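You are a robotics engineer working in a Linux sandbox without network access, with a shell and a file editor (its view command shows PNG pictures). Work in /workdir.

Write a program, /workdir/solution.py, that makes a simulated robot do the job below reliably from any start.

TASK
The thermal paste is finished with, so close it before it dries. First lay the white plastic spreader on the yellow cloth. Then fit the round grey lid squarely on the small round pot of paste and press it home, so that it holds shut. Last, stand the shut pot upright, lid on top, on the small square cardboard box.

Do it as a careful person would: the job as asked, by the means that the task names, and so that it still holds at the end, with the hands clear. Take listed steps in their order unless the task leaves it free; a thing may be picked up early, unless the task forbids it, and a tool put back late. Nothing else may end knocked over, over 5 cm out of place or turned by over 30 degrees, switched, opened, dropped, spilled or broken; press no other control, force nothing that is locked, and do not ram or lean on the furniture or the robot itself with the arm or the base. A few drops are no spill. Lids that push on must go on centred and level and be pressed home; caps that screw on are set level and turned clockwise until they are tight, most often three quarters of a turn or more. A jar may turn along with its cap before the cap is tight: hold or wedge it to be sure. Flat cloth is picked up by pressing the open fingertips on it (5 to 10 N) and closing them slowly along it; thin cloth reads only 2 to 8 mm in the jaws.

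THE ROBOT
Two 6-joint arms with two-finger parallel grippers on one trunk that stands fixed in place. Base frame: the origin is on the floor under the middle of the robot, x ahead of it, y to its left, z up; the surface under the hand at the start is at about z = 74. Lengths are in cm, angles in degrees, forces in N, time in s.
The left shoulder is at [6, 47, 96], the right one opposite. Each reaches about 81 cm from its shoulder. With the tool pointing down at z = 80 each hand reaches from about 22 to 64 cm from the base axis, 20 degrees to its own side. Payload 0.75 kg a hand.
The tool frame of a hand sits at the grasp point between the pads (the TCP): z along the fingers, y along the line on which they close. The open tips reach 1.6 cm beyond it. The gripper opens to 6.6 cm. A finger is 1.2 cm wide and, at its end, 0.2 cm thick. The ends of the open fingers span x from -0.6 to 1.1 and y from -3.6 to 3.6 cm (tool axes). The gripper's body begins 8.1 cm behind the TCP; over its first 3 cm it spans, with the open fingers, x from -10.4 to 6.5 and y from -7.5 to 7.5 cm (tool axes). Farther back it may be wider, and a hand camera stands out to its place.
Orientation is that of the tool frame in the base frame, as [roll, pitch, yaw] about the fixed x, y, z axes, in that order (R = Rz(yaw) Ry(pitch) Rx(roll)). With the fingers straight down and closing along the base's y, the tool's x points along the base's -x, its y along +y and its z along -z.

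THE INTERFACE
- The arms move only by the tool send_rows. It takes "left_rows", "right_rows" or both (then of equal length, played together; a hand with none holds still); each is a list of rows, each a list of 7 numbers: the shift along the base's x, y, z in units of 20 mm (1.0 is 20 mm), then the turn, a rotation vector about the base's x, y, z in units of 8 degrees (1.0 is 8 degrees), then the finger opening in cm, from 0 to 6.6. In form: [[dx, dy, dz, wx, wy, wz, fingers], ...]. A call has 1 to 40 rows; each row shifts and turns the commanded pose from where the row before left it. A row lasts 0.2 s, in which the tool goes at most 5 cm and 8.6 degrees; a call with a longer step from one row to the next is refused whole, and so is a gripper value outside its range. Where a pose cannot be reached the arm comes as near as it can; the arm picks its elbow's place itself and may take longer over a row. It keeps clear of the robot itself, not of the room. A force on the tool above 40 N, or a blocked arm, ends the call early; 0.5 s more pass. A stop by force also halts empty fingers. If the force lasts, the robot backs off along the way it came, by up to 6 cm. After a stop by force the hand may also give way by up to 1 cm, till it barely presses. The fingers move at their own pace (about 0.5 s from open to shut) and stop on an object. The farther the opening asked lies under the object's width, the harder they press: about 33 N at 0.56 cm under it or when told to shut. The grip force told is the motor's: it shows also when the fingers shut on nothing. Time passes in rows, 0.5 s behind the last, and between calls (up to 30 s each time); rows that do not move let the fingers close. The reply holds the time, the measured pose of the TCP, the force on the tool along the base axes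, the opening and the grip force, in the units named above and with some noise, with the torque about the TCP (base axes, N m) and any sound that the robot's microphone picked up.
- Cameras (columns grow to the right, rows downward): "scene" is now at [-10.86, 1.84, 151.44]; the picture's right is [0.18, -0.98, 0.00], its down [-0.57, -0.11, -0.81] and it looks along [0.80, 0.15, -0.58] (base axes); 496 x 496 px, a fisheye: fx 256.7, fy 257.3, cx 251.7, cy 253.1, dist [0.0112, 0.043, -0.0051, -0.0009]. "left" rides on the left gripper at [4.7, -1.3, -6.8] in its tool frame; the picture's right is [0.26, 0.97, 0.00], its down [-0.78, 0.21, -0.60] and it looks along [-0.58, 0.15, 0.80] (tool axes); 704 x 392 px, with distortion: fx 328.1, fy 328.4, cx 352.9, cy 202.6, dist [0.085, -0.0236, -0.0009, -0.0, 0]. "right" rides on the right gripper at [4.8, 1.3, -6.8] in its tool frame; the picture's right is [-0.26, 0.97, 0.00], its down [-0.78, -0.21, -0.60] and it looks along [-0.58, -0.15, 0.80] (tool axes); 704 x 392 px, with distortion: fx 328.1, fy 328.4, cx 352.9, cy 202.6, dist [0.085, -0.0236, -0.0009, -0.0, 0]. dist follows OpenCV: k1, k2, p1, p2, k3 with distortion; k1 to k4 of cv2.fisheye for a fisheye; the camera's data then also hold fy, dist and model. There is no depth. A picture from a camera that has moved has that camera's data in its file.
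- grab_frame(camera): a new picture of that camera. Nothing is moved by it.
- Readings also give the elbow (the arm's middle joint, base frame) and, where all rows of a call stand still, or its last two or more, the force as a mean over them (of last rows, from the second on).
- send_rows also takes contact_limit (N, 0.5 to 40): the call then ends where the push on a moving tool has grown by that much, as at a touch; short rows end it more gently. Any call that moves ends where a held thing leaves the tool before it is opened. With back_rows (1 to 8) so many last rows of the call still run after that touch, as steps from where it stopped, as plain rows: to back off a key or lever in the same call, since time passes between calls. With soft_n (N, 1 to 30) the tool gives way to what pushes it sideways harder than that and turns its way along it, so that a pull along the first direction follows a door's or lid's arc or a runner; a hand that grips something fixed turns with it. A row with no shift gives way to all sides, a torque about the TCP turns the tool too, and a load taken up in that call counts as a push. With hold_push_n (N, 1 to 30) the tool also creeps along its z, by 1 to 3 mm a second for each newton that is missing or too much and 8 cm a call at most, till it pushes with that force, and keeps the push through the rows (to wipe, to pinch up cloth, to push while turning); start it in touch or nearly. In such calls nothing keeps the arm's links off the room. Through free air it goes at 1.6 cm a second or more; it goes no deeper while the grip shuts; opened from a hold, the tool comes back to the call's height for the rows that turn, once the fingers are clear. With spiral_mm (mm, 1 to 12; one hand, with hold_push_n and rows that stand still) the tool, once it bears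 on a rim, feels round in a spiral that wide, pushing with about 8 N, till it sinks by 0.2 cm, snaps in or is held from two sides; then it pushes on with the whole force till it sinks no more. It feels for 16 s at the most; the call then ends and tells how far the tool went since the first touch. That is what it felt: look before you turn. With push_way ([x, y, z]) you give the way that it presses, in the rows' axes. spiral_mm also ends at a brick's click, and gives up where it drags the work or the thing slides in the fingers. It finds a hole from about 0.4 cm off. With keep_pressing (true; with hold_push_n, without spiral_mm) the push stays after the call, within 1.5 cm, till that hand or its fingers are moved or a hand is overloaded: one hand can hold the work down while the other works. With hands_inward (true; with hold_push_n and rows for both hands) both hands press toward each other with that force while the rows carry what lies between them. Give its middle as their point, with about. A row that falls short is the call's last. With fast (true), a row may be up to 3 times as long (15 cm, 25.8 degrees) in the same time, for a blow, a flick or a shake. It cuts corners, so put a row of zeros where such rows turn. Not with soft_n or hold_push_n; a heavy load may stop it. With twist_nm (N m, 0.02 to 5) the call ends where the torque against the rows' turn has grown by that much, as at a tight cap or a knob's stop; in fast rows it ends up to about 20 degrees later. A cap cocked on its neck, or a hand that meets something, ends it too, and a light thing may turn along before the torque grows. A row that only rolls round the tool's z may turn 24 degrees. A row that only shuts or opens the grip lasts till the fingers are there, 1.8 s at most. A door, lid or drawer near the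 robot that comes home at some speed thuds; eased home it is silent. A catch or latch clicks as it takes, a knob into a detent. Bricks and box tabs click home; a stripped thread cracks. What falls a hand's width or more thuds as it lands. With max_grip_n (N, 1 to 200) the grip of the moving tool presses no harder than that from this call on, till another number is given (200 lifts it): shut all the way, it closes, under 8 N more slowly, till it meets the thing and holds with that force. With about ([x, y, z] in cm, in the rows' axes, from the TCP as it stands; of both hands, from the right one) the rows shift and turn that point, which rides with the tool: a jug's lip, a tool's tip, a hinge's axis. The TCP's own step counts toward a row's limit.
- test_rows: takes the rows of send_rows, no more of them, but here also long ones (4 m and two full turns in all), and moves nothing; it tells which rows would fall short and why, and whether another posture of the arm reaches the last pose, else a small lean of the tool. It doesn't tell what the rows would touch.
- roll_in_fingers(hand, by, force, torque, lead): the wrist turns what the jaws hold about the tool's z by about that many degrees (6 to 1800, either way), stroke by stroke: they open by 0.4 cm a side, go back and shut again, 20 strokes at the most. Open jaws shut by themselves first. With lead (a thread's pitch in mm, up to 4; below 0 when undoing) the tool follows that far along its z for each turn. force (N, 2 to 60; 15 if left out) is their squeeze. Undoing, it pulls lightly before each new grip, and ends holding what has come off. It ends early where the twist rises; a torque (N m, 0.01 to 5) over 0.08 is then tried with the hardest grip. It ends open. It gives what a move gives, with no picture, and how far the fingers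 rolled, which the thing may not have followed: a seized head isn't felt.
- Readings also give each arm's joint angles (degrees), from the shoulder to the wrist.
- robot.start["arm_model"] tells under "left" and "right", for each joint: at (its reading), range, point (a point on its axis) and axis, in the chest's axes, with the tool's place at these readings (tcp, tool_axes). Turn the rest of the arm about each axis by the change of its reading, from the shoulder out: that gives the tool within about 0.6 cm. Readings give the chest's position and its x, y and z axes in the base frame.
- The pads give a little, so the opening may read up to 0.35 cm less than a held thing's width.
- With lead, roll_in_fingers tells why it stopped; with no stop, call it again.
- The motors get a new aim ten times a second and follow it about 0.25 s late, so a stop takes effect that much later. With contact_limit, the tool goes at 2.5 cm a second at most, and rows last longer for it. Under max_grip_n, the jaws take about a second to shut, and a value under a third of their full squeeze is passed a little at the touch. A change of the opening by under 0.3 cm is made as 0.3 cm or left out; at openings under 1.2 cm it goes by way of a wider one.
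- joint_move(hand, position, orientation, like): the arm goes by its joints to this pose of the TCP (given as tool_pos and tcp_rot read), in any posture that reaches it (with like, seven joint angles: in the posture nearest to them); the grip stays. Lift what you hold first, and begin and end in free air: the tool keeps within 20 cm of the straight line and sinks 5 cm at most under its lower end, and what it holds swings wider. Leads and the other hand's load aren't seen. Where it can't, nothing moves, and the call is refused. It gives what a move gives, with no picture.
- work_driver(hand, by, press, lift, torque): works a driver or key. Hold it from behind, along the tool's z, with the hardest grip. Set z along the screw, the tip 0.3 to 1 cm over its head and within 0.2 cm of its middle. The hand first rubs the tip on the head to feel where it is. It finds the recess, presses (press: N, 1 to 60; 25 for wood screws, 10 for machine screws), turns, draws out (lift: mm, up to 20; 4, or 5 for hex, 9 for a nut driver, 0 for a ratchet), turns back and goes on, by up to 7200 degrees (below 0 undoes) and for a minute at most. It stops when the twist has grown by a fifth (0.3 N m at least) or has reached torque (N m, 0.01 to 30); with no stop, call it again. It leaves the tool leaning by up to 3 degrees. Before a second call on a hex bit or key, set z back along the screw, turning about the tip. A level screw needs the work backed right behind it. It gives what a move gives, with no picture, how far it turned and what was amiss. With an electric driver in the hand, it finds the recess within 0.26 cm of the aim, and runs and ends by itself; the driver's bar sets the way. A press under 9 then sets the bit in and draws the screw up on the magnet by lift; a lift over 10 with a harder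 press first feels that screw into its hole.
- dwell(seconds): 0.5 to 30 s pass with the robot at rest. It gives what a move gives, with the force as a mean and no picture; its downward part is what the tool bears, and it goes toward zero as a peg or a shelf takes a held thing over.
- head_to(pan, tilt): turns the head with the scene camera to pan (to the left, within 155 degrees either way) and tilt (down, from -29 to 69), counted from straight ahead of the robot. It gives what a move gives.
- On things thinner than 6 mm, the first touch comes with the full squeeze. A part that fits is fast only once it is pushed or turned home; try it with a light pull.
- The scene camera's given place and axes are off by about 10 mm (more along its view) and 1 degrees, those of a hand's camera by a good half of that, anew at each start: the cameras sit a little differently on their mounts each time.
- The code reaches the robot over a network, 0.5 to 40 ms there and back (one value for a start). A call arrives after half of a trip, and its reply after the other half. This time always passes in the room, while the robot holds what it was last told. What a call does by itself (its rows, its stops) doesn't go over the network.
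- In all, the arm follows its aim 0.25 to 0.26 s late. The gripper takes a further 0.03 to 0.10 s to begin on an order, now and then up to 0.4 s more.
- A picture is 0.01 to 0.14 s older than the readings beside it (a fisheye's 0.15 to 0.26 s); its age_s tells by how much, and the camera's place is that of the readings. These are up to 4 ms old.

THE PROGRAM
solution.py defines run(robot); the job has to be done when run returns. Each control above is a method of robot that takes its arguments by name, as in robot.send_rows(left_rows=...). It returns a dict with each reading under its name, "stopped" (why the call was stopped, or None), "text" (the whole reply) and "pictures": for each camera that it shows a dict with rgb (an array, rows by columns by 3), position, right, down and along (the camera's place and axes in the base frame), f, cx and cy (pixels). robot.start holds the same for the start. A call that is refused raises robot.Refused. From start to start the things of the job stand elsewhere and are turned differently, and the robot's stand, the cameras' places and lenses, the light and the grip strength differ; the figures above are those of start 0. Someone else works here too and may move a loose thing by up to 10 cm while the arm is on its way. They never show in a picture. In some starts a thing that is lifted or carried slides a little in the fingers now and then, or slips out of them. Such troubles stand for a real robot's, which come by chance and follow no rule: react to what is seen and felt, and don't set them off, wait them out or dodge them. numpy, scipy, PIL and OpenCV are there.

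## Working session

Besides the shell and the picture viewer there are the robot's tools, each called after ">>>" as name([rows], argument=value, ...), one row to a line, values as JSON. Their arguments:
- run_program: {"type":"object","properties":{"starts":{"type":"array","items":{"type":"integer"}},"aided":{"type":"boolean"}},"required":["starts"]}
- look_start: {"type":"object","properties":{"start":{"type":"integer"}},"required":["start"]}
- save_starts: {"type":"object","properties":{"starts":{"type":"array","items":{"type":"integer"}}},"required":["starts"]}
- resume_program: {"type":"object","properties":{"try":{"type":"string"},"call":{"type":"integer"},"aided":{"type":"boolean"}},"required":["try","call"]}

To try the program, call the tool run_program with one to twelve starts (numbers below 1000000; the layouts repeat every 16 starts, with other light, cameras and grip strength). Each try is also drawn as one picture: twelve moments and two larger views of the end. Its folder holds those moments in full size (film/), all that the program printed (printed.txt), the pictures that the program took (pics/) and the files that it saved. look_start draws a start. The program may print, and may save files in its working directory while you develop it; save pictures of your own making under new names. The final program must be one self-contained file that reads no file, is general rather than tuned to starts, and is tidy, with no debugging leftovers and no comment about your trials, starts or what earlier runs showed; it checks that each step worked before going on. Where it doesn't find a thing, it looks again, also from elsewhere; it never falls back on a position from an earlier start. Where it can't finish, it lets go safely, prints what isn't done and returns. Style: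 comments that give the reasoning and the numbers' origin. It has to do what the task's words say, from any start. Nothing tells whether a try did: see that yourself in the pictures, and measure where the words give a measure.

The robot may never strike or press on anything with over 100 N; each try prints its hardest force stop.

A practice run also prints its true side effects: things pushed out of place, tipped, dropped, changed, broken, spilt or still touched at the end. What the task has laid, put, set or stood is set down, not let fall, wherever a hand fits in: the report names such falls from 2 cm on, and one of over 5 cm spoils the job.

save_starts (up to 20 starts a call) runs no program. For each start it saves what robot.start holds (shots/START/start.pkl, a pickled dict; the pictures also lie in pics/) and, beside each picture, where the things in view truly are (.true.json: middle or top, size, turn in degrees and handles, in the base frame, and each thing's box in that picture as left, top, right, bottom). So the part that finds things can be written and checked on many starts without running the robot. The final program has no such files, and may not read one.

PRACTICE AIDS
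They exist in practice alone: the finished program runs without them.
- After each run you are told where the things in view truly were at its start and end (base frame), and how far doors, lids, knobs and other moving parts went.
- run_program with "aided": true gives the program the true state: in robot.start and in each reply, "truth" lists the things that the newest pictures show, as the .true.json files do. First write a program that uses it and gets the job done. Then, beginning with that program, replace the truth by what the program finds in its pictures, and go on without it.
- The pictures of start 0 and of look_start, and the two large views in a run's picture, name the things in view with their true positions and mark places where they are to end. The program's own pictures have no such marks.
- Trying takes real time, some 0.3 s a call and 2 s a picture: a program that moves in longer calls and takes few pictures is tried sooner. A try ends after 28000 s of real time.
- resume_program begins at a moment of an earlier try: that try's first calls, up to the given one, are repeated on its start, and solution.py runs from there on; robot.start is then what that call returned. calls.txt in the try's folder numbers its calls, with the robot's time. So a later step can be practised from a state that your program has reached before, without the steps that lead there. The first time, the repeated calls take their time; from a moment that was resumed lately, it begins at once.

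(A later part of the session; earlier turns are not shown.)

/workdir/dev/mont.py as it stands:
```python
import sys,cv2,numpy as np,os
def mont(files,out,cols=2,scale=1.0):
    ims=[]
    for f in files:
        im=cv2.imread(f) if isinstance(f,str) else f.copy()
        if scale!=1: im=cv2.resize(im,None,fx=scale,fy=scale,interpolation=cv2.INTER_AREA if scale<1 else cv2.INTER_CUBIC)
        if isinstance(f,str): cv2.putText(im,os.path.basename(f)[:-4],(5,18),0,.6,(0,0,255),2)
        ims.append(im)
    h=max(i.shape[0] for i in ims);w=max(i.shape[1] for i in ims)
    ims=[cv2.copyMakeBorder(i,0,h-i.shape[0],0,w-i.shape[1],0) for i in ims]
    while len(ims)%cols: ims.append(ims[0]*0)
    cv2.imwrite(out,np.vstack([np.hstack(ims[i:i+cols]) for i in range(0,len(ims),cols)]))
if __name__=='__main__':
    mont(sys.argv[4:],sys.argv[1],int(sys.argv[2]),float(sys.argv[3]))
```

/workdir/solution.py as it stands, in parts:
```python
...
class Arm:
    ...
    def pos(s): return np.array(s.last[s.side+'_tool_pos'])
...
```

View /workdir/pics/m.png

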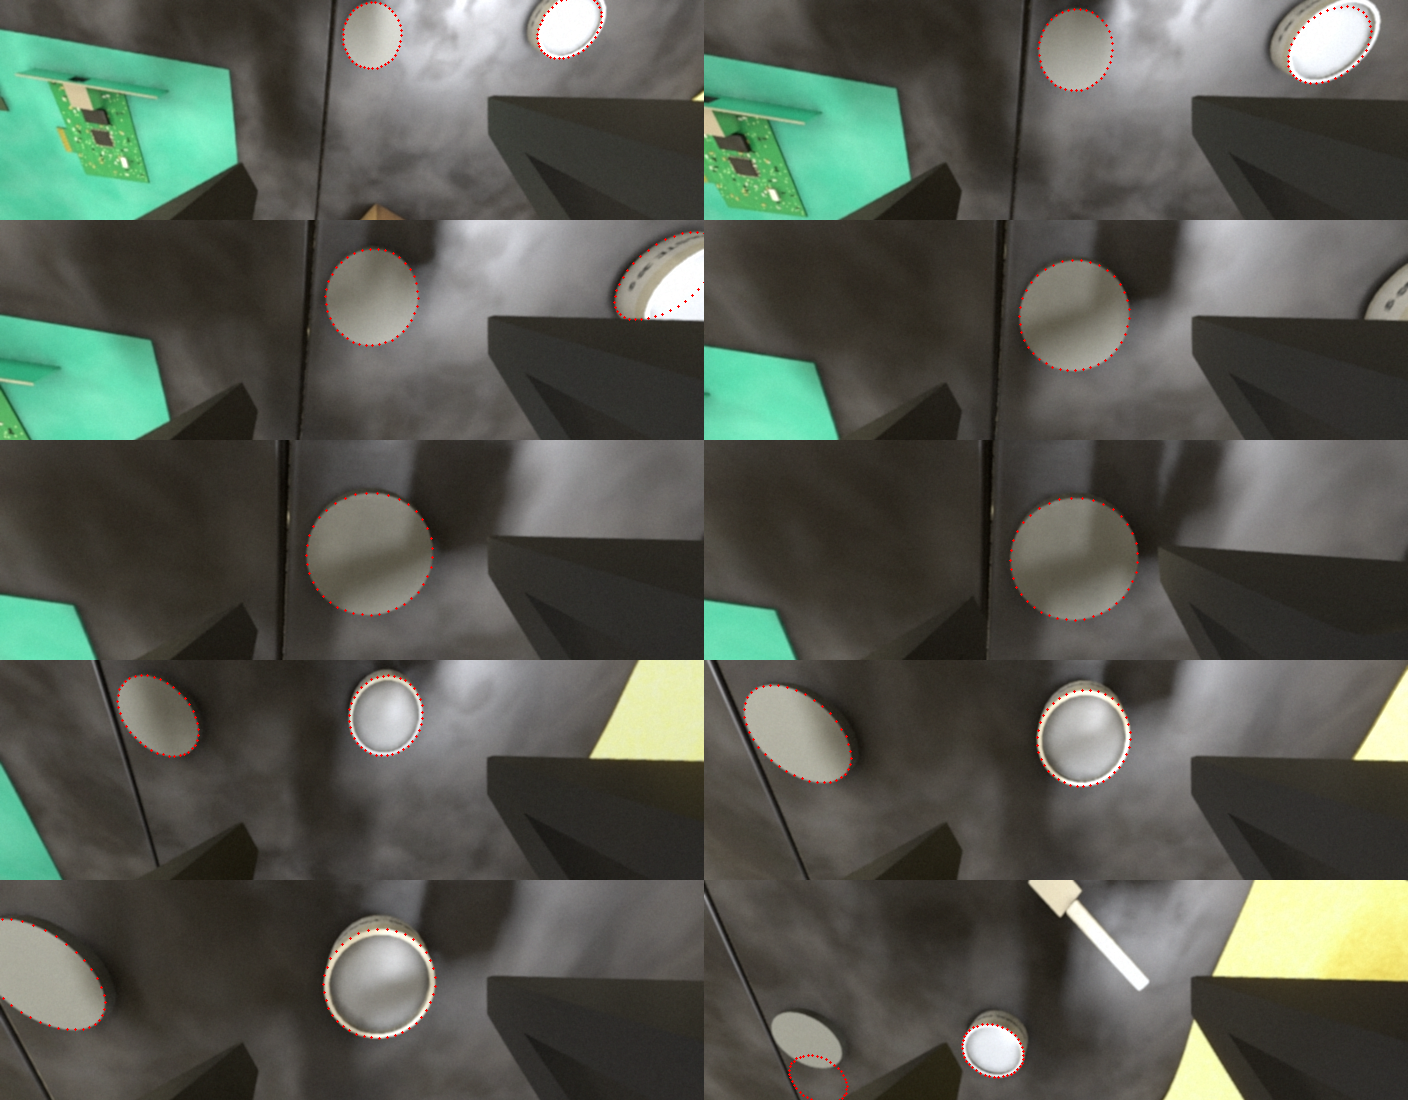

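```bash
cd /workdir; cat > dev/arm.py <<'EOF'
import numpy as np, pickle
from scipy.spatial.transform import Rotation as Rot
np.set_printoptions(precision=2,suppress=True,linewidth=200)
LOG=[]
def rotm(rpy): return Rot.from_euler('xyz',rpy,degrees=True).as_matrix()
def turn(v): return Rot.from_rotvec(v,degrees=True).as_matrix()
def rotvec(R): return Rot.from_matrix(R).as_rotvec(degrees=True)
def ori(yaw,lean=0): return turn([0,0,yaw])@turn([0,-lean,0])@np.diag([-1.,1,-1])
class Chain:
    def __init__(s,start,side):
        m=start['arm_model'][side]; k=[0,1,3,4,5,6]; s.k=k
        s.q0=np.array(m['at'])[k]; s.pt=np.array(m['point'])[k]+start['chest position']; s.ax=np.array(m['axis'])[k]
        s.ax/=np.linalg.norm(s.ax,axis=1)[:,None]
        s.tcp=np.array(m['tcp'])+start['chest position']; s.R0=Rot.from_matrix(np.array(m['tool_axes']).T).as_matrix()
    def fk(s,q):
        R=np.eye(3);t=np.zeros(3);A=[];P=[]
        Rs=turn(s.ax*(q-s.q0)[:,None])
        for i in range(6):
            A.append(R@s.ax[i]);P.append(R@s.pt[i]+t)
            t=t+R@(s.pt[i]-Rs[i]@s.pt[i]);R=R@Rs[i]
        p=R@s.tcp+t;A=np.array(A)
        return p,R@s.R0,np.vstack([np.cross(A,p-np.array(P)).T,A.T])
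    def ik(s,p,R,q):
        q=np.array(q,float)
        for i in range(30):
            a,B,J=s.fk(q)
            d=np.degrees(np.linalg.solve(J,np.r_[p-a,np.radians(rotvec(R@B.T))])); q+=d*min(1,20/(abs(d).max()+1e-9))
            if abs(d).max()<1e-3:break
        return q
class Arm:
    def __init__(s,robot,side):
        s.r=robot;s.side=side;s.C=Chain(robot.start,side);s.read(robot.start)
        s.cp=s.pos.copy();s.cR=s.R.copy();s.g=6.6
        band=np.array([.12,1.1,.45,.2,.3,.2])
        s.lag={1:band.copy(),-1:-band}
    def read(s,r):
        s.last=r;s.pos=np.array(r[s.side+'_tool_pos']);s.R=rotm(r[s.side+'_tcp_rot']);s.w=r[s.side+'_grip_width']
        s.q=s.C.ik(s.pos,s.R,np.array(r[s.side+'_joint angles'])[s.C.k])
        s.F=np.array(r.get(s.side+'_mean force',r[s.side+'_wrist_force']))
    def play(s,poses,still=0,tag='',**k):
        rows=[]
        for p,R in poses:
            d=p-s.cp;w=rotvec(R@s.cR.T);n=int(max(1,np.ceil(np.linalg.norm(d)/4.9),np.ceil(np.linalg.norm(w)/8.4)))
            rows+=[[*(d/n/2),*(w/n/8),s.g]]*n; s.cp,s.cR=p,R
        rows+=[[0]*6+[s.g]]*still
        for i in range(0,len(rows),40):
            r=s.r.send_rows(**{s.side+'_rows':[[float(x) for x in q] for q in rows[i:i+40]]},**k); s.read(r)
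            LOG.append((tag,s.cp.copy(),s.cR.copy(),r))
            if r['stopped']:
                print('STOP',r['stopped']); s.cp,s.cR=s.pos.copy(),s.R.copy();break
        for l in r['text'].split('\n'):
            if 'sound' in l or 'hear' in l: print('  >>',l)
        return r
    def move(s,p,R=None,g=None,step=3,still=1,learn=True,tag='',**k):
        p=np.array(p,float);R=s.R if R is None else R
        if g is not None:s.g=g
        d=p-s.pos;w=rotvec(R@s.R.T);n=int(max(1,np.ceil(np.linalg.norm(d)/step),np.ceil(np.linalg.norm(w)/7)))
        q=s.q;lag=s.C.ik(s.cp,s.cR,q)-q;poses=[];way=np.zeros(6);ref=q
        for i in range(1,n+1):
            q=s.C.ik(s.pos+d*i/n,turn(w*i/n)@s.R,q);dq=q-ref;mv=abs(dq)>np.array([.03,.03,.03,.1,.08,.3])
            way=np.where(mv,np.sign(dq),way);ref=np.where(mv,q,ref)
            lag=np.where(way>0,s.lag[1],np.where(way<0,s.lag[-1],lag))
            poses.append(s.C.fk(q+lag)[:2])
        q0=s.q
        r=s.play(poses,still,tag,**k)
        if learn and not r['stopped']:
            now=s.C.ik(s.cp,s.cR,s.q)-s.q
            for j in range(6):
                if way[j]:
                    e=now[j]-s.lag[way[j]][j]; s.lag[way[j]][j]+=e; s.lag[-way[j]][j]+=0.3*e
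        if tag: print(tag,'t',r['clock'],'err',s.pos-p,rotvec(s.R@R.T),'way',way.astype(int),'dq',s.q-q,'F',s.F,'w',s.w)
        return r
    def settle(s,p,R,tol=.06,tag='',tries=8):
        for i in range(tries):
            s.move(p,R,still=2,tag=tag)
            if np.linalg.norm(s.pos-p)<tol:break
        return i+1
    def grip(s,g,still=4,**k):
        s.g=g;r=s.play([],still,**k);print('grip',g,s.w,r[s.side+'_gripper_force']);return r
    def snap(s,tag,cam=None):
        r=s.r.grab_frame(camera=cam or s.side); LOG.append((tag,s.cp.copy(),s.cR.copy(),r)); s.last_pic=r;return r
def thing(r,name):
    for t in r['truth']:
        if t['name'].startswith(name): return t
def save(): pickle.dump(LOG,open('log.pkl','wb'))
def run(robot):
    try: main(robot)
    finally: save()
EOF
cat > dev/e3.py <<'EOF'
def main(robot):
    A=Arm(robot,'right')
    T={n:np.array(thing(robot.start,n)['centre']) for n in ['paste spreader','pot of','lid of','boxed','yellow lint']}
    lid=T['lid of'];pot=T['pot of'];R=ori(25)
    p0=np.r_[lid[:2],82];A.move(p0+[0,0,5],R,tag='go');A.move(p0,R,tag='go')
    rng=np.random.default_rng(0)
    for i in range(14):
        p=p0+rng.normal(size=3)*[.15,.5][i%2]
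        print('n',A.settle(p,R,tag='  s%d'%i))
    A.play([],10);print('creep',A.pos-p)
    print(A.lag)
EOF
cat dev/arm.py dev/e3.py > solution.py
```

```text
(no output)
```

>>> run_program(starts=[5], aided=true)

```text
start 5: the program ran to its end; ended at 87 s after 75 calls; force stops 0; side effects: none; picture: runs/004_start5/film.png
truly, at the start (base frame, cm): paste spreader middle [40.0, -12.8, 74.2], turned 13.0 degrees; yellow lint-free cloth middle [35.5, 3.7, 74.1], its own corners [[27.3, -4.6, 74.1], [42.7, -4.5, 74.1], [43.2, 11.0, 74.1], [27.8, 10.9, 74.1]], 100% lying open; pot of thermal paste middle [33.3, -20.6, 74.9], turned -12.0 degrees; boxed cooler middle [67.1, -29.2, 78.5], turned -26.0 degrees; lid of the paste pot middle [41.0, -29.0, 74.3], turned 0.0 degrees; network card middle [52.2, -49.9, 75.1], turned 0.0 degrees; usb stick middle [61.0, -13.0, 74.4], turned 0.0 degrees; yellow-tagged hard disk middle [53.8, 7.5, 75.3], turned 90.0 degrees; dusting brush middle [66.0, -51.7, 74.6], turned 90.0 degrees; white-tagged hard disk middle [53.8, 19.5, 75.3], turned 90.0 degrees; eight gigabyte memory module middle [50.0, -65.0, 74.4], turned 0.0 degrees
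truly, at the end (base frame, cm): paste spreader middle [40.0, -12.8, 74.2], turned 13.0 degrees; yellow lint-free cloth middle [35.5, 3.7, 74.1], its own corners [[27.3, -4.6, 74.1], [42.7, -4.5, 74.1], [43.2, 11.0, 74.1], [27.8, 10.9, 74.1]], 100% lying open; pot of thermal paste middle [33.3, -20.6, 74.9], turned -12.0 degrees; boxed cooler middle [67.1, -29.2, 78.5], turned -26.0 degrees; lid of the paste pot middle [41.0, -29.0, 74.3], turned 0.0 degrees; network card middle [52.2, -49.9, 75.1], turned 0.0 degrees; usb stick middle [61.0, -13.0, 74.4], turned 0.0 degrees; dusting brush middle [66.0, -51.7, 74.6], turned 90.0 degrees; eight gigabyte memory module middle [50.0, -65.0, 74.4], turned 0.0 degrees; yellow-tagged hard disk middle [53.8, 7.5, 75.3], turned 90.0 degrees; green antistatic mat top [61.0, -53.0, 74.2], turned 0.0 degrees; white-tagged hard disk middle [53.8, 19.5, 75.3], turned 90.0 degrees
 0.18  0.1 ] way [-1  1 -1  1  0  0] dq [-0.01 -0.06  0.24  0.01  0.01 -0.12] F [-12.11  -5.3    2.64] w 6.59
  s10 t 68.5 err [-0.05 -0.04 -0.05] [-0.04  0.09 -0.1 ] way [ 0  1 -1  0  0  0] dq [-0.02  0.02  0.08  0.01 -0.    0.08] F [-10.34  -5.07   3.59] w 6.59
  s10 t 69.6 err [0.08 0.02 0.04] [ 0.04 -0.09 -0.2 ] way [ 0  0 -1  0  0  0] dq [-0.02  0.01 -0.13 -0.01  0.02  0.18] F [-10.14  -5.38   2.44] w 6.59
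  s10 t 70.7 err [0.04 0.02 0.02] [ 0.13 -0.05 -0.2 ] way [0 0 1 0 0 0] dq [-0.05 -0.01 -0.03  0.13 -0.05  0.07] F [-0.51 -0.28  3.12] w 6.59
n 4
  s11 t 71.8 err [ 0.03 -0.06 -0.02] [-0.  -0.   0.4] way [-1  1 -1 -1  1  0] dq [-0.09  0.02  0.01 -0.   -0.03 -0.49] F [-12.21  -5.51   2.42] w 6.59
  s11 t 73.0 err [ 0.03  0.03 -0.01] [ 0.04 -0.09  0.4 ] way [1 0 0 0 0 1] dq [ 0.02  0.02 -0.01 -0.   -0.11 -0.37] F [-10.6   -6.09   2.86] w 6.59
n 2
  s12 t 74.1 err [ 0.04 -0.03  0.05] [-0.04  0.09 -0.1 ] way [ 1 -1  1  0 -1  1] dq [-0.07  0.01 -0.16  0.01  0.24  0.03] F [13.61  6.13 -5.1 ] w 6.59
  s12 t 75.2 err [ 0.02 -0.01  0.06] [-0.  -0.  -0.1] way [ 1  0  1  0 -1  0] dq [-0.03 -0.06 -0.05  0.    0.11  0.07] F [13.09  5.53 -5.01] w 6.59
  s12 t 76.3 err [-0.09  0.01 -0.08] [-0.09 -0.04 -0.1 ] way [ 0  1  1  0 -1  0] dq [ 0.12 -0.01  0.22 -0.13 -0.2   0.31] F [4.48 1.43 4.16] w 6.59
  s12 t 77.5 err [0.05 0.11 0.03] [-0. -0.  0.] way [-1  0 -1  1  1 -1] dq [ 0.11  0.09 -0.24  0.    0.15  0.11] F [-12.05  -5.4    1.86] w 6.59
  s12 t 78.6 err [0.06 0.05 0.12] [ 0.04 -0.09  0.1 ] way [-1 -1  1  0 -1  0] dq [ 0.03 -0.09 -0.15 -0.01  0.14 -0.07] F [11.97  6.62 -5.38] w 6.59
  s12 t 79.7 err [-0.12 -0.15 -0.23] [ 0.05  0.13 -0.2 ] way [ 0  1  1  0 -1  0] dq [-0.17  0.08  0.44  0.14 -0.42 -0.06] F [-0.23  0.18  2.91] w 6.59
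  s12 t 80.9 err [0.02 0.09 0.02] [ 0.13 -0.05  0.  ] way [ 1 -1 -1 -1  1  0] dq [ 0.06  0.   -0.06  0.13 -0.05 -0.03] F [-2.35 -1.74 -8.18] w 6.59
  s12 t 82.0 err [0.15 0.01 0.09] [ 0.26 -0.32 -0.1 ] way [-1  0  1 -1  0  0] dq [-0.13 -0.12 -0.02  0.11 -0.26 -0.1 ] F [11.37  7.17 -5.59] w 6.59
n 8
  s13 t 83.1 err [-0.1  -0.01 -0.12] [-0.05 -0.13  0.5 ] way [-1  1 -1 -1  1 -1] dq [ 0.1  -0.04  0.36 -0.13 -0.42 -0.32] F [-10.8   -4.99  -0.59] w 6.59
  s13 t 84.2 err [ 0.05 -0.    0.01] [ 0.04 -0.09 -0.4 ] way [-1  1 -1  1  1  1] dq [-0.03  0.   -0.04 -0.   -0.07  0.37] F [-12.58  -5.04   0.81] w 6.59
n 2
creep [0.1  0.02 0.03]
{1: array([ 0.49,  1.01, -0.62, -0.61,  0.55,  1.11]), -1: array([ 0.2 , -1.  , -1.06, -0.91,  0.39,  0.98])}
```

```bash
cd /workdir; cat $(ls -d runs/* | tail -1)/printed.txt | sed 's/ F \[.*//' | cut -c1-150
```

```text
go t 1.7 err [-0.32 -0.16 -0.3 ] [0.2  0.76 0.2 ] way [-1  1  1  0 -1 -1] dq [-0.26  0.06  0.59  0.62 -0.07 -0.79]
go t 2.9 err [-0.15 -0.06  0.05] [ 0.36 -0.06 -0.4 ] way [ 1  1  1 -1 -1  1] dq [-0.13 -0.4   0.56  0.39 -0.38  0.02]
  s0 t 4.0 err [-0.33 -0.11 -0.28] [-0.08  0.4  -0.  ] way [ 1  1 -1 -1  1  0] dq [ 0.02  0.05  0.61  0.15 -0.27 -0.08]
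  s0 t 5.2 err [0.06 0.01 0.22] [-0.09 -0.04  0.  ] way [ 0 -1 -1 -1  1  0] dq [ 0.02 -0.19 -0.24 -0.13  0.43  0.11]
  s0 t 6.3 err [-0.08  0.08 -0.1 ] [0.14 0.4  0.1 ] way [ 0  1  1  1 -1  0] dq [-0.    0.22 -0.13  0.41  0.2  -0.37]
  s0 t 7.4 err [0.16 0.13 0.18] [ 0.3  -0.41  0.2 ] way [ 0 -1  1 -1 -1  1] dq [ 0.02 -0.19 -0.14  0.11 -0.18 -0.25]
  s0 t 8.6 err [ 0.   -0.1   0.02] [-0.23 -0.22  0.1 ] way [ 0  1  1 -1  1  0] dq [ 0.02 -0.14  0.18 -0.4  -0.13  0.19]
  s0 t 9.7 err [-0.1  -0.03 -0.17] [-0.04  0.31  0.1 ] way [ 0  1 -1  1  1  0] dq [-0.03  0.21  0.06  0.15  0.03 -0.22]
  s0 t 10.8 err [0.07 0.08 0.  ] [ 0.14  0.18 -0.1 ] way [ 0 -1 -1 -1  0  0] dq [-0.05  0.18 -0.33  0.27  0.24 -0.12]
  s0 t 11.9 err [0.11 0.11 0.09] [ 0.18 -0.14 -0.1 ] way [ 1 -1  1 -1 -1  0] dq [ 0.02 -0.   -0.23  0.12  0.03  0.04]
n 8
  s1 t 13.1 err [ 0.07  0.02 -0.01] [-0.01 -0.22 -0.  ] way [-1 -1  1 -1  0 -1] dq [ 0.03  0.01  0.   -0.14 -0.21  0.13]
  s1 t 14.2 err [-0.02 -0.1  -0.  ] [0.01 0.22 0.1 ] way [-1  0  0  1  1  0] dq [-0.17  0.   -0.01  0.14  0.2  -0.36]
  s1 t 15.3 err [ 0.02 -0.02  0.03] [ 0.13 -0.05  0.  ] way [ 1  0  0 -1 -1  1] dq [-0.09 -0.08  0.06  0.13 -0.09 -0.17]
n 3
  s2 t 16.5 err [-0.13 -0.06 -0.1 ] [-0.04  0.09  0.  ] way [ 1  1 -1 -1  0  1] dq [ 0.   -0.02  0.3   0.01 -0.18 -0.  ]
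  s2 t 17.6 err [ 0.07  0.07 -0.01] [0. 0. 0.] way [ 0  0 -1  0  1  0] dq [ 0.04  0.16 -0.24  0.    0.08  0.04]
  s2 t 18.7 err [0.08 0.08 0.04] [0. 0. 0.] way [-1 -1  1  0 -1  0] dq [ 0.04  0.11 -0.29  0.    0.18  0.04]
  s2 t 19.8 err [-0.05 -0.01 -0.04] [ 0.04 -0.09  0.1 ] way [-1 -1  1  0 -1  0] dq [ 0.02 -0.06  0.22 -0.01 -0.26 -0.08]
  s2 t 21.0 err [-0.09 -0.06 -0.16] [-0.18 -0.08  0.2 ] way [ 0  1 -1  0  1  0] dq [ 0.08  0.06  0.31 -0.27 -0.36  0.05]
  s2 t 22.1 err [0.   0.07 0.05] [ 0.13 -0.05  0.2 ] way [-1 -1 -1  1  1  0] dq [ 0.04 -0.06 -0.01  0.13 -0.03 -0.25]
  s2 t 23.2 err [ 0.04  0.02 -0.  ] [-0.13  0.05 -0.1 ] way [-1  1  0 -1  0  0] dq [ 0.04  0.13 -0.21 -0.13  0.19  0.22]
n 7
  s3 t 24.4 err [0.08 0.   0.02] [-0.04  0.09  0.  ] way [-1 -1  1  1 -1  0] dq [-0.06  0.13 -0.27  0.01  0.24 -0.06]
  s3 t 25.5 err [-0.03 -0.03  0.06] [-0.08  0.18  0.  ] way [ 1 -1  1  0 -1  0] dq [-0.02 -0.03 -0.1   0.01  0.33 -0.03]
  s3 t 26.6 err [-0.09 -0.02 -0.01] [-0.05 -0.13 -0.1 ] way [ 0  0  1  0 -1  0] dq [ 0.09 -0.16  0.3  -0.14 -0.24  0.28]
  s3 t 27.8 err [0.09 0.02 0.12] [ 0.18 -0.14  0.5 ] way [-1  1 -1  1  1  0] dq [-0.08 -0.12 -0.1   0.13  0.02 -0.67]
  s3 t 28.9 err [-0.15 -0.1  -0.08] [-0.13  0.27  0.1 ] way [ 1  1  1 -1  0  1] dq [-0.04  0.    0.21  0.01  0.09 -0.15]
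  s3 t 30.0 err [0.08 0.06 0.01] [ 0.08 -0.18  0.  ] way [ 1  0 -1  0 -1  0] dq [ 0.03  0.03 -0.08 -0.01 -0.15  0.04]
  s3 t 31.1 err [-0.03  0.07  0.14] [-0.09 -0.04 -0.1 ] way [ 0 -1  1  0  1  0] dq [ 0.16 -0.16 -0.08 -0.13  0.24  0.35]
  s3 t 32.3 err [ 0.05  0.01 -0.01] [-0.01 -0.22  0.5 ] way [-1  1  1  1 -1 -1] dq [ 0.03 -0.01  0.04 -0.14 -0.23 -0.37]
n 8
  s4 t 33.4 err [-0.03 -0.08 -0.02] [ 0.04 -0.09  0.1 ] way [ 1  1 -1  1  1  1] dq [-0.08 -0.11  0.25 -0.01 -0.24 -0.17]
  s4 t 34.5 err [0.04 0.03 0.03] [ 0.08 -0.18  0.1 ] way [ 1  1 -1  0  1  0] dq [ 0.02 -0.06  0.04 -0.01 -0.18 -0.07]
n 2
  s5 t 35.7 err [-0.04  0.09  0.01] [-0.22  0.23 -0.2 ] way [-1 -1  1  0  1  0] dq [ 0.19  0.14 -0.27 -0.11  0.43  0.47]
  s5 t 36.8 err [ 0.03 -0.06  0.05] [-0.22  0.23 -0.2 ] way [-1 -1  1  1 -1 -1] dq [-0.05  0.09 -0.27 -0.12  0.49  0.23]
  s5 t 37.9 err [-0.11  0.   -0.02] [-0.05 -0.13  0.2 ] way [ 1 -1  1  1 -1  0] dq [ 0.13 -0.16  0.34 -0.14 -0.27  0.03]
  s5 t 39.1 err [0.2  0.08 0.01] [ 0.18 -0.14 -0.1 ] way [-1  1 -1  1  1  0] dq [-0.07  0.19 -0.35  0.12 -0.04 -0.05]
  s5 t 40.2 err [-0.07 -0.06  0.01] [-0.04  0.09 -0.1 ] way [ 1 -1  1 -1  0  0] dq [-0.03 -0.09  0.14  0.01  0.05  0.07]
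  s5 t 41.3 err [ 0.01 -0.03 -0.03] [ 0.04 -0.09 -0.1 ] way [ 0  1 -1  0  0  0] dq [-0.04 -0.02  0.12 -0.01 -0.2   0.06]
n 6
  s6 t 42.4 err [ 0.06 -0.09 -0.04] [ 0.17 -0.36 -0.1 ] way [ 1  1 -1  0  1  0] dq [-0.14 -0.13  0.33 -0.02 -0.6  -0.03]
  s6 t 43.6 err [-0.02  0.05 -0.02] [-0.08  0.18  0.3 ] way [ 1  1 -1  0  1  0] dq [ 0.08  0.13 -0.18  0.01  0.25 -0.23]
  s6 t 44.7 err [ 0.09  0.01 -0.02] [ 0.04 -0.09  0.  ] way [-1 -1  1  0 -1  0] dq [-0.04  0.1  -0.12 -0.01 -0.08 -0.04]
  s6 t 45.8 err [-0.04 -0.07 -0.01] [-0.22  0.23 -0.1 ] way [ 1 -1  1  0  1  0] dq [-0.01  0.07 -0.09 -0.11  0.33  0.16]
  s6 t 47.0 err [-0.07 -0.05 -0.01] [-0.22  0.23  0.  ] way [ 0 -1  1  1 -1  0] dq [ 0.03  0.04 -0.05 -0.11  0.31  0.11]
  s6 t 48.1 err [-0.    0.06 -0.03] [ 0.27 -0.1   0.1 ] way [-1 -1  1  1 -1  0] dq [-0.01 -0.03  0.12  0.25 -0.3  -0.28]
  s6 t 49.2 err [0.09 0.09 0.1 ] [ 0.31 -0.19  0.1 ] way [ 0  0 -1 -1  1  0] dq [-0.03 -0.1  -0.07  0.25 -0.13 -0.3 ]
  s6 t 50.4 err [-0.12 -0.12 -0.1 ] [-0.22  0.01  0.  ] way [ 1  1  1 -1  1  0] dq [ 0.03 -0.05  0.35 -0.26 -0.18  0.2 ]
n 8
  s7 t 51.5 err [-0.04 -0.03  0.  ] [-0.13  0.05  0.1 ] way [-1  1 -1  1  1 -1] dq [ 0.04 -0.03  0.04 -0.13  0.09  0.02]
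n 1
  s8 t 52.6 err [0.16 0.1  0.07] [ 0.35 -0.28 -0.3 ] way [ 1 -1  1  1 -1  1] dq [-0.08 -0.02 -0.15  0.24 -0.24  0.06]
  s8 t 53.7 err [0.01 0.08 0.08] [ 0.   0.  -0.1] way [ 1  0  1 -1  1  0] dq [ 0.09 -0.03 -0.15  0.    0.18  0.19]
  s8 t 54.9 err [-0.11  0.01 -0.08] [ 0.01  0.22 -0.1 ] way [-1  1  1  0 -1  0] dq [0.02 0.06 0.09 0.14 0.05 0.03]
  s8 t 56.0 err [-0.05 -0.05 -0.01] [-0.27  0.1   0.  ] way [ 0 -1 -1 -1  0  0] dq [ 0.06  0.02 -0.01 -0.25  0.2   0.22]
  s8 t 57.1 err [ 0.   -0.03  0.04] [-0.22  0.01  0.  ] way [-1  0  0  1 -1  0] dq [ 0.05 -0.01 -0.08 -0.26  0.2   0.22]
n 5
  s9 t 58.2 err [0.14 0.14 0.1 ] [ 0.13 -0.27  0.1 ] way [ 1 -1  1  1 -1  0] dq [ 0.09 -0.   -0.25 -0.02 -0.05  0.  ]
  s9 t 59.4 err [0.05 0.12 0.09] [ 0.27 -0.1   0.2 ] way [-1  0  1  0  0  0] dq [ 0.02 -0.07 -0.1   0.26 -0.03 -0.35]
  s9 t 60.5 err [-0.22 -0.09 -0.13] [ 0.06  0.36 -0.3 ] way [ 0  1  1 -1  0  1] dq [-0.08 -0.03  0.38  0.28 -0.06  0.03]
  s9 t 61.7 err [ 0.08 -0.01 -0.01] [ 0.04 -0.09 -0.2 ] way [ 1  0 -1 -1  0  0] dq [-0.07  0.06 -0.07 -0.01 -0.08  0.14]
  s9 t 62.8 err [0.12 0.01 0.07] [ 0.04 -0.09 -0.3 ] way [ 1 -1  1  0  1  0] dq [-0.07  0.02 -0.22 -0.01  0.09  0.24]
  s9 t 63.9 err [ 0.07 -0.01  0.1 ] [ 0.04 -0.09  0.1 ] way [ 1  0  1  0 -1  0] dq [-0.06 -0.09 -0.1  -0.01  0.09 -0.16]
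  s9 t 65.1 err [-0.08 -0.03 -0.02] [0.  0.  0.1] way [ 1  1  1  0 -1  0] dq [ 0.01 -0.1   0.22 -0.   -0.12 -0.09]
  s9 t 66.2 err [ 0.06  0.06 -0.04] [-0.13  0.05  0.  ] way [ 0  1 -1  0  1  0] dq [ 0.09  0.22 -0.27 -0.13  0.16  0.17]
n 8
  s10 t 67.3 err [-0.14 -0.08 -0.06] [-0.08  0.18  0.1 ] way [-1  1 -1  1  0  0] dq [-0.01 -0.06  0.24  0.01  0.01 -0.12]
  s10 t 68.5 err [-0.05 -0.04 -0.05] [-0.04  0.09 -0.1 ] way [ 0  1 -1  0  0  0] dq [-0.02  0.02  0.08  0.01 -0.    0.08]
  s10 t 69.6 err [0.08 0.02 0.04] [ 0.04 -0.09 -0.2 ] way [ 0  0 -1  0  0  0] dq [-0.02  0.01 -0.13 -0.01  0.02  0.18]
  s10 t 70.7 err [0.04 0.02 0.02] [ 0.13 -0.05 -0.2 ] way [0 0 1 0 0 0] dq [-0.05 -0.01 -0.03  0.13 -0.05  0.07]
n 4
  s11 t 71.8 err [ 0.03 -0.06 -0.02] [-0.  -0.   0.4] way [-1  1 -1 -1  1  0] dq [-0.09  0.02  0.01 -0.   -0.03 -0.49]
  s11 t 73.0 err [ 0.03  0.03 -0.01] [ 0.04 -0.09  0.4 ] way [1 0 0 0 0 1] dq [ 0.02  0.02 -0.01 -0.   -0.11 -0.37]
n 2
  s12 t 74.1 err [ 0.04 -0.03  0.05] [-0.04  0.09 -0.1 ] way [ 1 -1  1  0 -1  1] dq [-0.07  0.01 -0.16  0.01  0.24  0.03]
  s12 t 75.2 err [ 0.02 -0.01  0.06] [-0.  -0.  -0.1] way [ 1  0  1  0 -1  0] dq [-0.03 -0.06 -0.05  0.    0.11  0.07]
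  s12 t 76.3 err [-0.09  0.01 -0.08] [-0.09 -0.04 -0.1 ] way [ 0  1  1  0 -1  0] dq [ 0.12 -0.01  0.22 -0.13 -0.2   0.31]
  s12 t 77.5 err [0.05 0.11 0.03] [-0. -0.  0.] way [-1  0 -1  1  1 -1] dq [ 0.11  0.09 -0.24  0.    0.15  0.11]
  s12 t 78.6 err [0.06 0.05 0.12] [ 0.04 -0.09  0.1 ] way [-1 -1  1  0 -1  0] dq [ 0.03 -0.09 -0.15 -0.01  0.14 -0.07]
  s12 t 79.7 err [-0.12 -0.15 -0.23] [ 0.05  0.13 -0.2 ] way [ 0  1  1  0 -1  0] dq [-0.17  0.08  0.44  0.14 -0.42 -0.06]
  s12 t 80.9 err [0.02 0.09 0.02] [ 0.13 -0.05  0.  ] way [ 1 -1 -1 -1  1  0] dq [ 0.06  0.   -0.06  0.13 -0.05 -0.03]
  s12 t 82.0 err [0.15 0.01 0.09] [ 0.26 -0.32 -0.1 ] way [-1  0  1 -1  0  0] dq [-0.13 -0.12 -0.02  0.11 -0.26 -0.1 ]
n 8
  s13 t 83.1 err [-0.1  -0.01 -0.12] [-0.05 -0.13  0.5 ] way [-1  1 -1 -1  1 -1] dq [ 0.1  -0.04  0.36 -0.13 -0.42 -0.32]
  s13 t 84.2 err [ 0.05 -0.    0.01] [ 0.04 -0.09 -0.4 ] way [-1  1 -1  1  1  1] dq [-0.03  0.   -0.04 -0.   -0.07  0.37]
n 2
creep [0.1  0.02 0.03]
{1: array([ 0.49,  1.01, -0.62, -0.61,  0.55,  1.11]), -1: array([ 0.2 , -1.  , -1.06, -0.91,  0.39,  0.98])}
```

```bash
cd /workdir; python3 - <<'EOF'
s=open('dev/arm.py').read()
s=s.replace("LOG=[]","LOG=[]\n_f=open('dbg.txt','w')\ndef print(*a):\n    _f.write(' '.join(str(x) for x in a)+'\\n');_f.flush()")
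s=s.replace("    def grip(s","""    def trim(s,p,tol=.05,tries=12,axes=(1,1,1)):
        E=[]
        for i in range(tries):
            e=(p-s.pos)*axes;E.append(np.linalg.norm(e))
            if E[-1]<tol:break
            s.play([(s.cp+e*(1.5 if i and E[-1]>.8*E[-2] else 1),s.cR)],1)
        print('trim',np.array(E))
    def grip(s""")
open('dev/arm.py','w').write(s)
EOF
cat > dev/e4.py <<'EOF'
OFF=np.array([0,0.,0])
def tr(A,n):
    t=thing(A.last,n) ; return (t['centre'],t['tilt']) if t else None
def main(robot):
    A=Arm(robot,'right')
    T={n:np.array(thing(robot.start,n)['centre']) for n in ['paste spreader','pot of','lid of','boxed','yellow lint']}
    lid=T['lid of'];pot=T['pot of'];R=ori(25)
    p0=np.r_[lid[:2],82];A.move(p0+[0,0,5],R,tag='go');A.move(p0,R,g=5.8,tag='go');A.trim(p0)
    p0[2]=77;A.move(p0,R,tag='go');A.trim(p0);A.snap('lid')
    for i in range(10):
        A.play([(A.cp+[0,0,-.3],A.cR)],2);print('down',A.pos,A.cp,A.F)
        if A.pos[2]-A.cp[2]>1.6:break
    A.snap('lid')
    A.move(A.pos+[0,0,.1],R,tag='relax')
    A.grip(0,6);print(tr(A,'lid'),A.pos);A.snap('gripped')
    A.move(A.pos+[0,0,4],R,step=1,tag='lift');A.snap('lifted');print(tr(A,'lid'),A.pos,A.w)
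    for z in(78.5,77,76.6):
      for i in range(2):
        c=np.array(tr(A,'lid')[0]);p=A.pos+np.r_[pot[:2],z]+OFF-c
        if i==0:A.move(p,R,step=1.5,tag='over')
        A.trim(p);print(tr(A,'lid'),A.pos)
      A.snap('over')
    for i in range(16):
        r=A.play([(A.cp+[0,0,-.25],A.cR)],2);print('down',A.pos,A.cp,A.F,tr(A,'lid'),tr(A,'pot'),A.w)
        if A.F[2]>28 or r['stopped']:break
    A.snap('pressed')
    A.move(A.pos,R,tag='relax',learn=False);A.grip(6);print(tr(A,'lid'),tr(A,'pot'));A.snap('released')
    A.grip(0,6);A.move(A.pos+[0,0,3],R,step=1,tag='lift');print(tr(A,'lid'),tr(A,'pot'));A.snap('lifted')
    A.move(A.pos-[0,0,3],R,step=1,tag='lower');A.grip(6);A.move(A.pos+[0,0,3],R,step=1,tag='lift');A.snap('end')
    A.move(A.pos+[-4,-2,-1],R,step=1,tag='lift');A.snap('end')
EOF
cat dev/arm.py dev/e4.py > solution.py
```

```text
(no output)
```

>>> run_program(starts=[5], aided=true)

```text
start 5: the program ran to its end; ended at 136 s after 144 calls; force stops 0; side effects: none; picture: runs/005_start5/film.png
truly, at the start (base frame, cm): paste spreader middle [40.0, -12.8, 74.2], turned 13.0 degrees; yellow lint-free cloth middle [35.5, 3.7, 74.1], its own corners [[27.3, -4.6, 74.1], [42.7, -4.5, 74.1], [43.2, 11.0, 74.1], [27.8, 10.9, 74.1]], 100% lying open; pot of thermal paste middle [33.3, -20.6, 74.9], turned -12.0 degrees; boxed cooler middle [67.1, -29.2, 78.5], turned -26.0 degrees; lid of the paste pot middle [41.0, -29.0, 74.3], turned 0.0 degrees; network card middle [52.2, -49.9, 75.1], turned 0.0 degrees; usb stick middle [61.0, -13.0, 74.4], turned 0.0 degrees; yellow-tagged hard disk middle [53.8, 7.5, 75.3], turned 90.0 degrees; dusting brush middle [66.0, -51.7, 74.6], turned 90.0 degrees; white-tagged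 hard disk middle [53.8, 19.5, 75.3], turned 90.0 degrees; eight gigabyte memory module middle [50.0, -65.0, 74.4], turned 0.0 degrees
truly, at the end (base frame, cm): paste spreader middle [40.0, -12.8, 74.2], turned 13.0 degrees; yellow lint-free cloth middle [35.5, 3.7, 74.1], its own corners [[27.3, -4.6, 74.1], [42.7, -4.5, 74.1], [43.2, 11.0, 74.1], [27.8, 10.9, 74.1]], 100% lying open; pot of thermal paste middle [32.8, -20.4, 74.9], turned -17.0 degrees; boxed cooler middle [67.1, -29.2, 78.5], turned -26.0 degrees; lid of the paste pot middle [35.3, -19.5, 75.4], turned -10.0 degrees; usb stick middle [61.0, -13.0, 74.4], turned 0.0 degrees; network card middle [52.2, -49.9, 75.1], turned 0.0 degrees; yellow-tagged hard disk middle [53.8, 7.5, 75.3], turned 90.0 degrees; white-tagged hard disk middle [53.8, 19.5, 75.3], turned 90.0 degrees
```

```bash
cd /workdir; d=$(ls -d runs/* | tail -1); cat $d/dbg.txt | sed 's/way .*F/F/' | cut -c1-170; cd $d/pics; python3 ../../../dev/mont.py /workdir/pics/m.png 3 .9 $(ls *_right.png | tail -12)
```

```text
go t 1.8 err [-0.29 -0.15 -0.3 ] [ 0.2   0.76 -0.  ] F [0.7 2.2 7.2] w 6.59
go t 2.9 err [-0.19 -0.06  0.  ] [ 0.41  0.3  -0.1 ] F [2.8 0.6 5.7] w 5.8
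trim [0.2  0.39 0.16 0.17 0.15 0.26 0.32 0.17 0.18 0.26 0.1  0.18]
go t 15.2 err [0.   0.03 0.1 ] [ 0.18 -0.14  0.1 ] F [4.1 1.  5.6] w 5.8
trim [0.1  0.14 0.15 0.17 0.18 0.11 0.17 0.19 0.14 0.26 0.22 0.15]
down [ 41.17 -28.95  77.1 ] [ 41.41 -28.84  76.53] [-3.68 -2.11  5.39]
down [ 41.18 -28.93  76.75] [ 41.41 -28.84  76.23] [-3.14 -1.18  5.46]
down [ 41.2  -28.94  76.45] [ 41.41 -28.84  75.93] [-2.53 -0.45  6.14]
down [ 41.19 -28.94  76.2 ] [ 41.41 -28.84  75.63] [-2.13 -1.03  5.65]
down [ 41.22 -28.94  75.93] [ 41.41 -28.84  75.33] [-2.19 -0.61  6.  ]
down [ 41.2  -28.94  75.63] [ 41.41 -28.84  75.03] [-3.36 -1.54  6.63]
down [ 41.22 -28.94  75.62] [ 41.41 -28.84  74.73] [-4.49 -2.25 13.08]
down [ 41.24 -28.93  75.61] [ 41.41 -28.84  74.43] [-7.69 -4.07 19.27]
down [ 41.27 -28.92  75.57] [ 41.41 -28.84  74.13] [-7.03 -4.57 26.23]
down [ 41.29 -28.91  75.56] [ 41.41 -28.84  73.83] [-10.49  -6.64  32.48]
relax t 38.6 err [-0.03 -0.02  0.  ] [ 0.04 -0.09  0.1 ] F [ 2.4  1.4 -9.5] w 5.8
grip 0 4.1 33.0
([41.2, -29.4, 74.5], 0) [ 41.26 -28.93  75.8 ]
lift t 42.0 err [-0.16 -0.17 -0.11] [-0.27  0.1   0.  ] F [-1.  -1.4 -9.5] w 4.1
([41.0, -29.6, 78.4], 0) [ 41.1  -29.1   79.69] 4.1
over t 44.4 err [0.02 0.22 0.08] [ 0.35 -0.28 -1.  ] F [-4.7 -6.2  3.4] w 4.1
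trim [0.23 0.33 0.36 0.48 0.39 0.36 0.4  0.39 0.44 0.33 0.12 0.14]
([33.4, -20.8, 78.4], 1) [ 33.35 -20.21  79.67]
trim [0.24 0.23 0.06 0.08 0.08 0.11 0.16 0.07 0.13 0.14 0.23 0.24]
([33.5, -20.5, 78.6], 1) [ 33.43 -19.9   79.95]
over t 67.8 err [ 0.02 -0.03 -0.06] [-0.08  0.18 -0.3 ] F [2.3 3.  6.3] w 4.1
trim [0.07 0.11 0.13 0.18 0.09 0.15 0.13 0.22 0.46 0.2  0.12 0.13]
([33.4, -20.6, 77.1], 1) [ 33.3  -19.92  78.43]
trim [0.14 0.12 0.05 0.07 0.08 0.09 0.15 0.09 0.12 0.12 0.16 0.04]
([33.3, -20.6, 77.0], 1) [ 33.24 -19.93  78.32]
over t 90.1 err [ 0.08 -0.13 -0.09] [-0.5  -0.35  0.4 ] F [2.4 1.6 5.9] w 4.1
trim [0.18 0.16 0.19 0.18 0.07 0.09 0.1  0.12 0.13 0.18 0.2  0.29]
([33.5, -20.5, 76.8], 2) [ 33.37 -19.82  78.14]
trim [0.3  0.32 0.15 0.19 0.2  0.22 0.2  0.21 0.11 0.13 0.15 0.08]
([33.2, -20.5, 76.7], 2) [ 33.15 -19.86  78.01]
down [ 33.17 -19.85  78.01] [ 33.61 -19.51  77.71] [-4.05 -3.18  3.09] ([33.2, -20.5, 76.7], 2) ([33.3, -20.6, 74.9], 0) 4.1
down [ 33.25 -19.75  77.96] [ 33.61 -19.51  77.46] [-5.39 -4.54  5.37] ([33.3, -20.4, 76.7], 1) ([33.3, -20.6, 74.9], 0) 4.1
down [ 33.32 -19.71  77.73] [ 33.61 -19.51  77.21] [-4.63 -3.06  5.39] ([33.4, -20.4, 76.5], 1) ([33.3, -20.6, 74.9], 0) 4.1
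down [ 33.35 -19.7   77.57] [ 33.61 -19.51  76.96] [-2.84 -2.38  5.6 ] ([33.4, -20.4, 76.3], 1) ([33.3, -20.6, 74.9], 0) 4.1
down [ 33.41 -19.65  77.49] [ 33.61 -19.51  76.71] [-3.36 -2.09 10.66] ([33.5, -20.3, 76.2], 1) ([33.3, -20.6, 74.9], 0) 4.1
down [ 33.47 -19.59  77.47] [ 33.61 -19.51  76.46] [-4.59 -4.13 13.95] ([33.6, -20.3, 76.2], 2) ([33.3, -20.6, 74.9], 0) 4.1
down [ 33.56 -19.51  77.44] [ 33.61 -19.51  76.21] [-3.96 -3.73 17.67] ([33.6, -20.2, 76.2], 2) ([33.3, -20.6, 74.9], 0) 4.1
down [ 33.65 -19.41  77.46] [ 33.61 -19.51  75.96] [-8.35 -7.76 20.82] ([33.7, -20.1, 76.2], 2) ([33.3, -20.6, 74.9], 0) 4.1
down [ 33.72 -19.35  77.43] [ 33.61 -19.51  75.71] [-6.6  -5.97 24.08] ([33.8, -20.0, 76.2], 3) ([33.3, -20.6, 74.9], 0) 4.1
down [ 33.77 -19.31  77.42] [ 33.61 -19.51  75.46] [-9.45 -8.38 28.33] ([33.9, -19.9, 76.2], 3) ([33.3, -20.6, 74.9], 0) 4.1
relax t 124.7 err [-0.09 -0.01  0.04] [0.31 0.04 0.  ] F [-7.1 -6.5  6.8] w 4.1
grip 6 6.01 0.1
([35.2, -19.7, 75.5], 34) ([33.4, -20.8, 74.9], 0)
grip 0 3.64 33.3
lift t 129.5 err [-0.15 -0.05  0.03] [-0.08  0.18  0.  ] F [ -1.5  -1.8 -10.4] w 3.64
([35.9, -19.4, 76.0], 64) ([32.9, -20.4, 78.0], 2)
lower t 130.9 err [-0.02 -0.01  0.03] [ 0.18 -0.14  0.  ] F [2.2 3.8 5.4] w 3.64
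grip 6 6.05 0.0
lift t 133.7 err [-0.01  0.03 -0.05] [ 0.04 -0.09 -0.1 ] F [ 0.4 -1.3 -9. ] w 6.05
lift t 135.5 err [0.19 0.02 0.34] [ 0.13 -0.27 -0.1 ] F [10.3 10.1 -6.3] w 6.05
```

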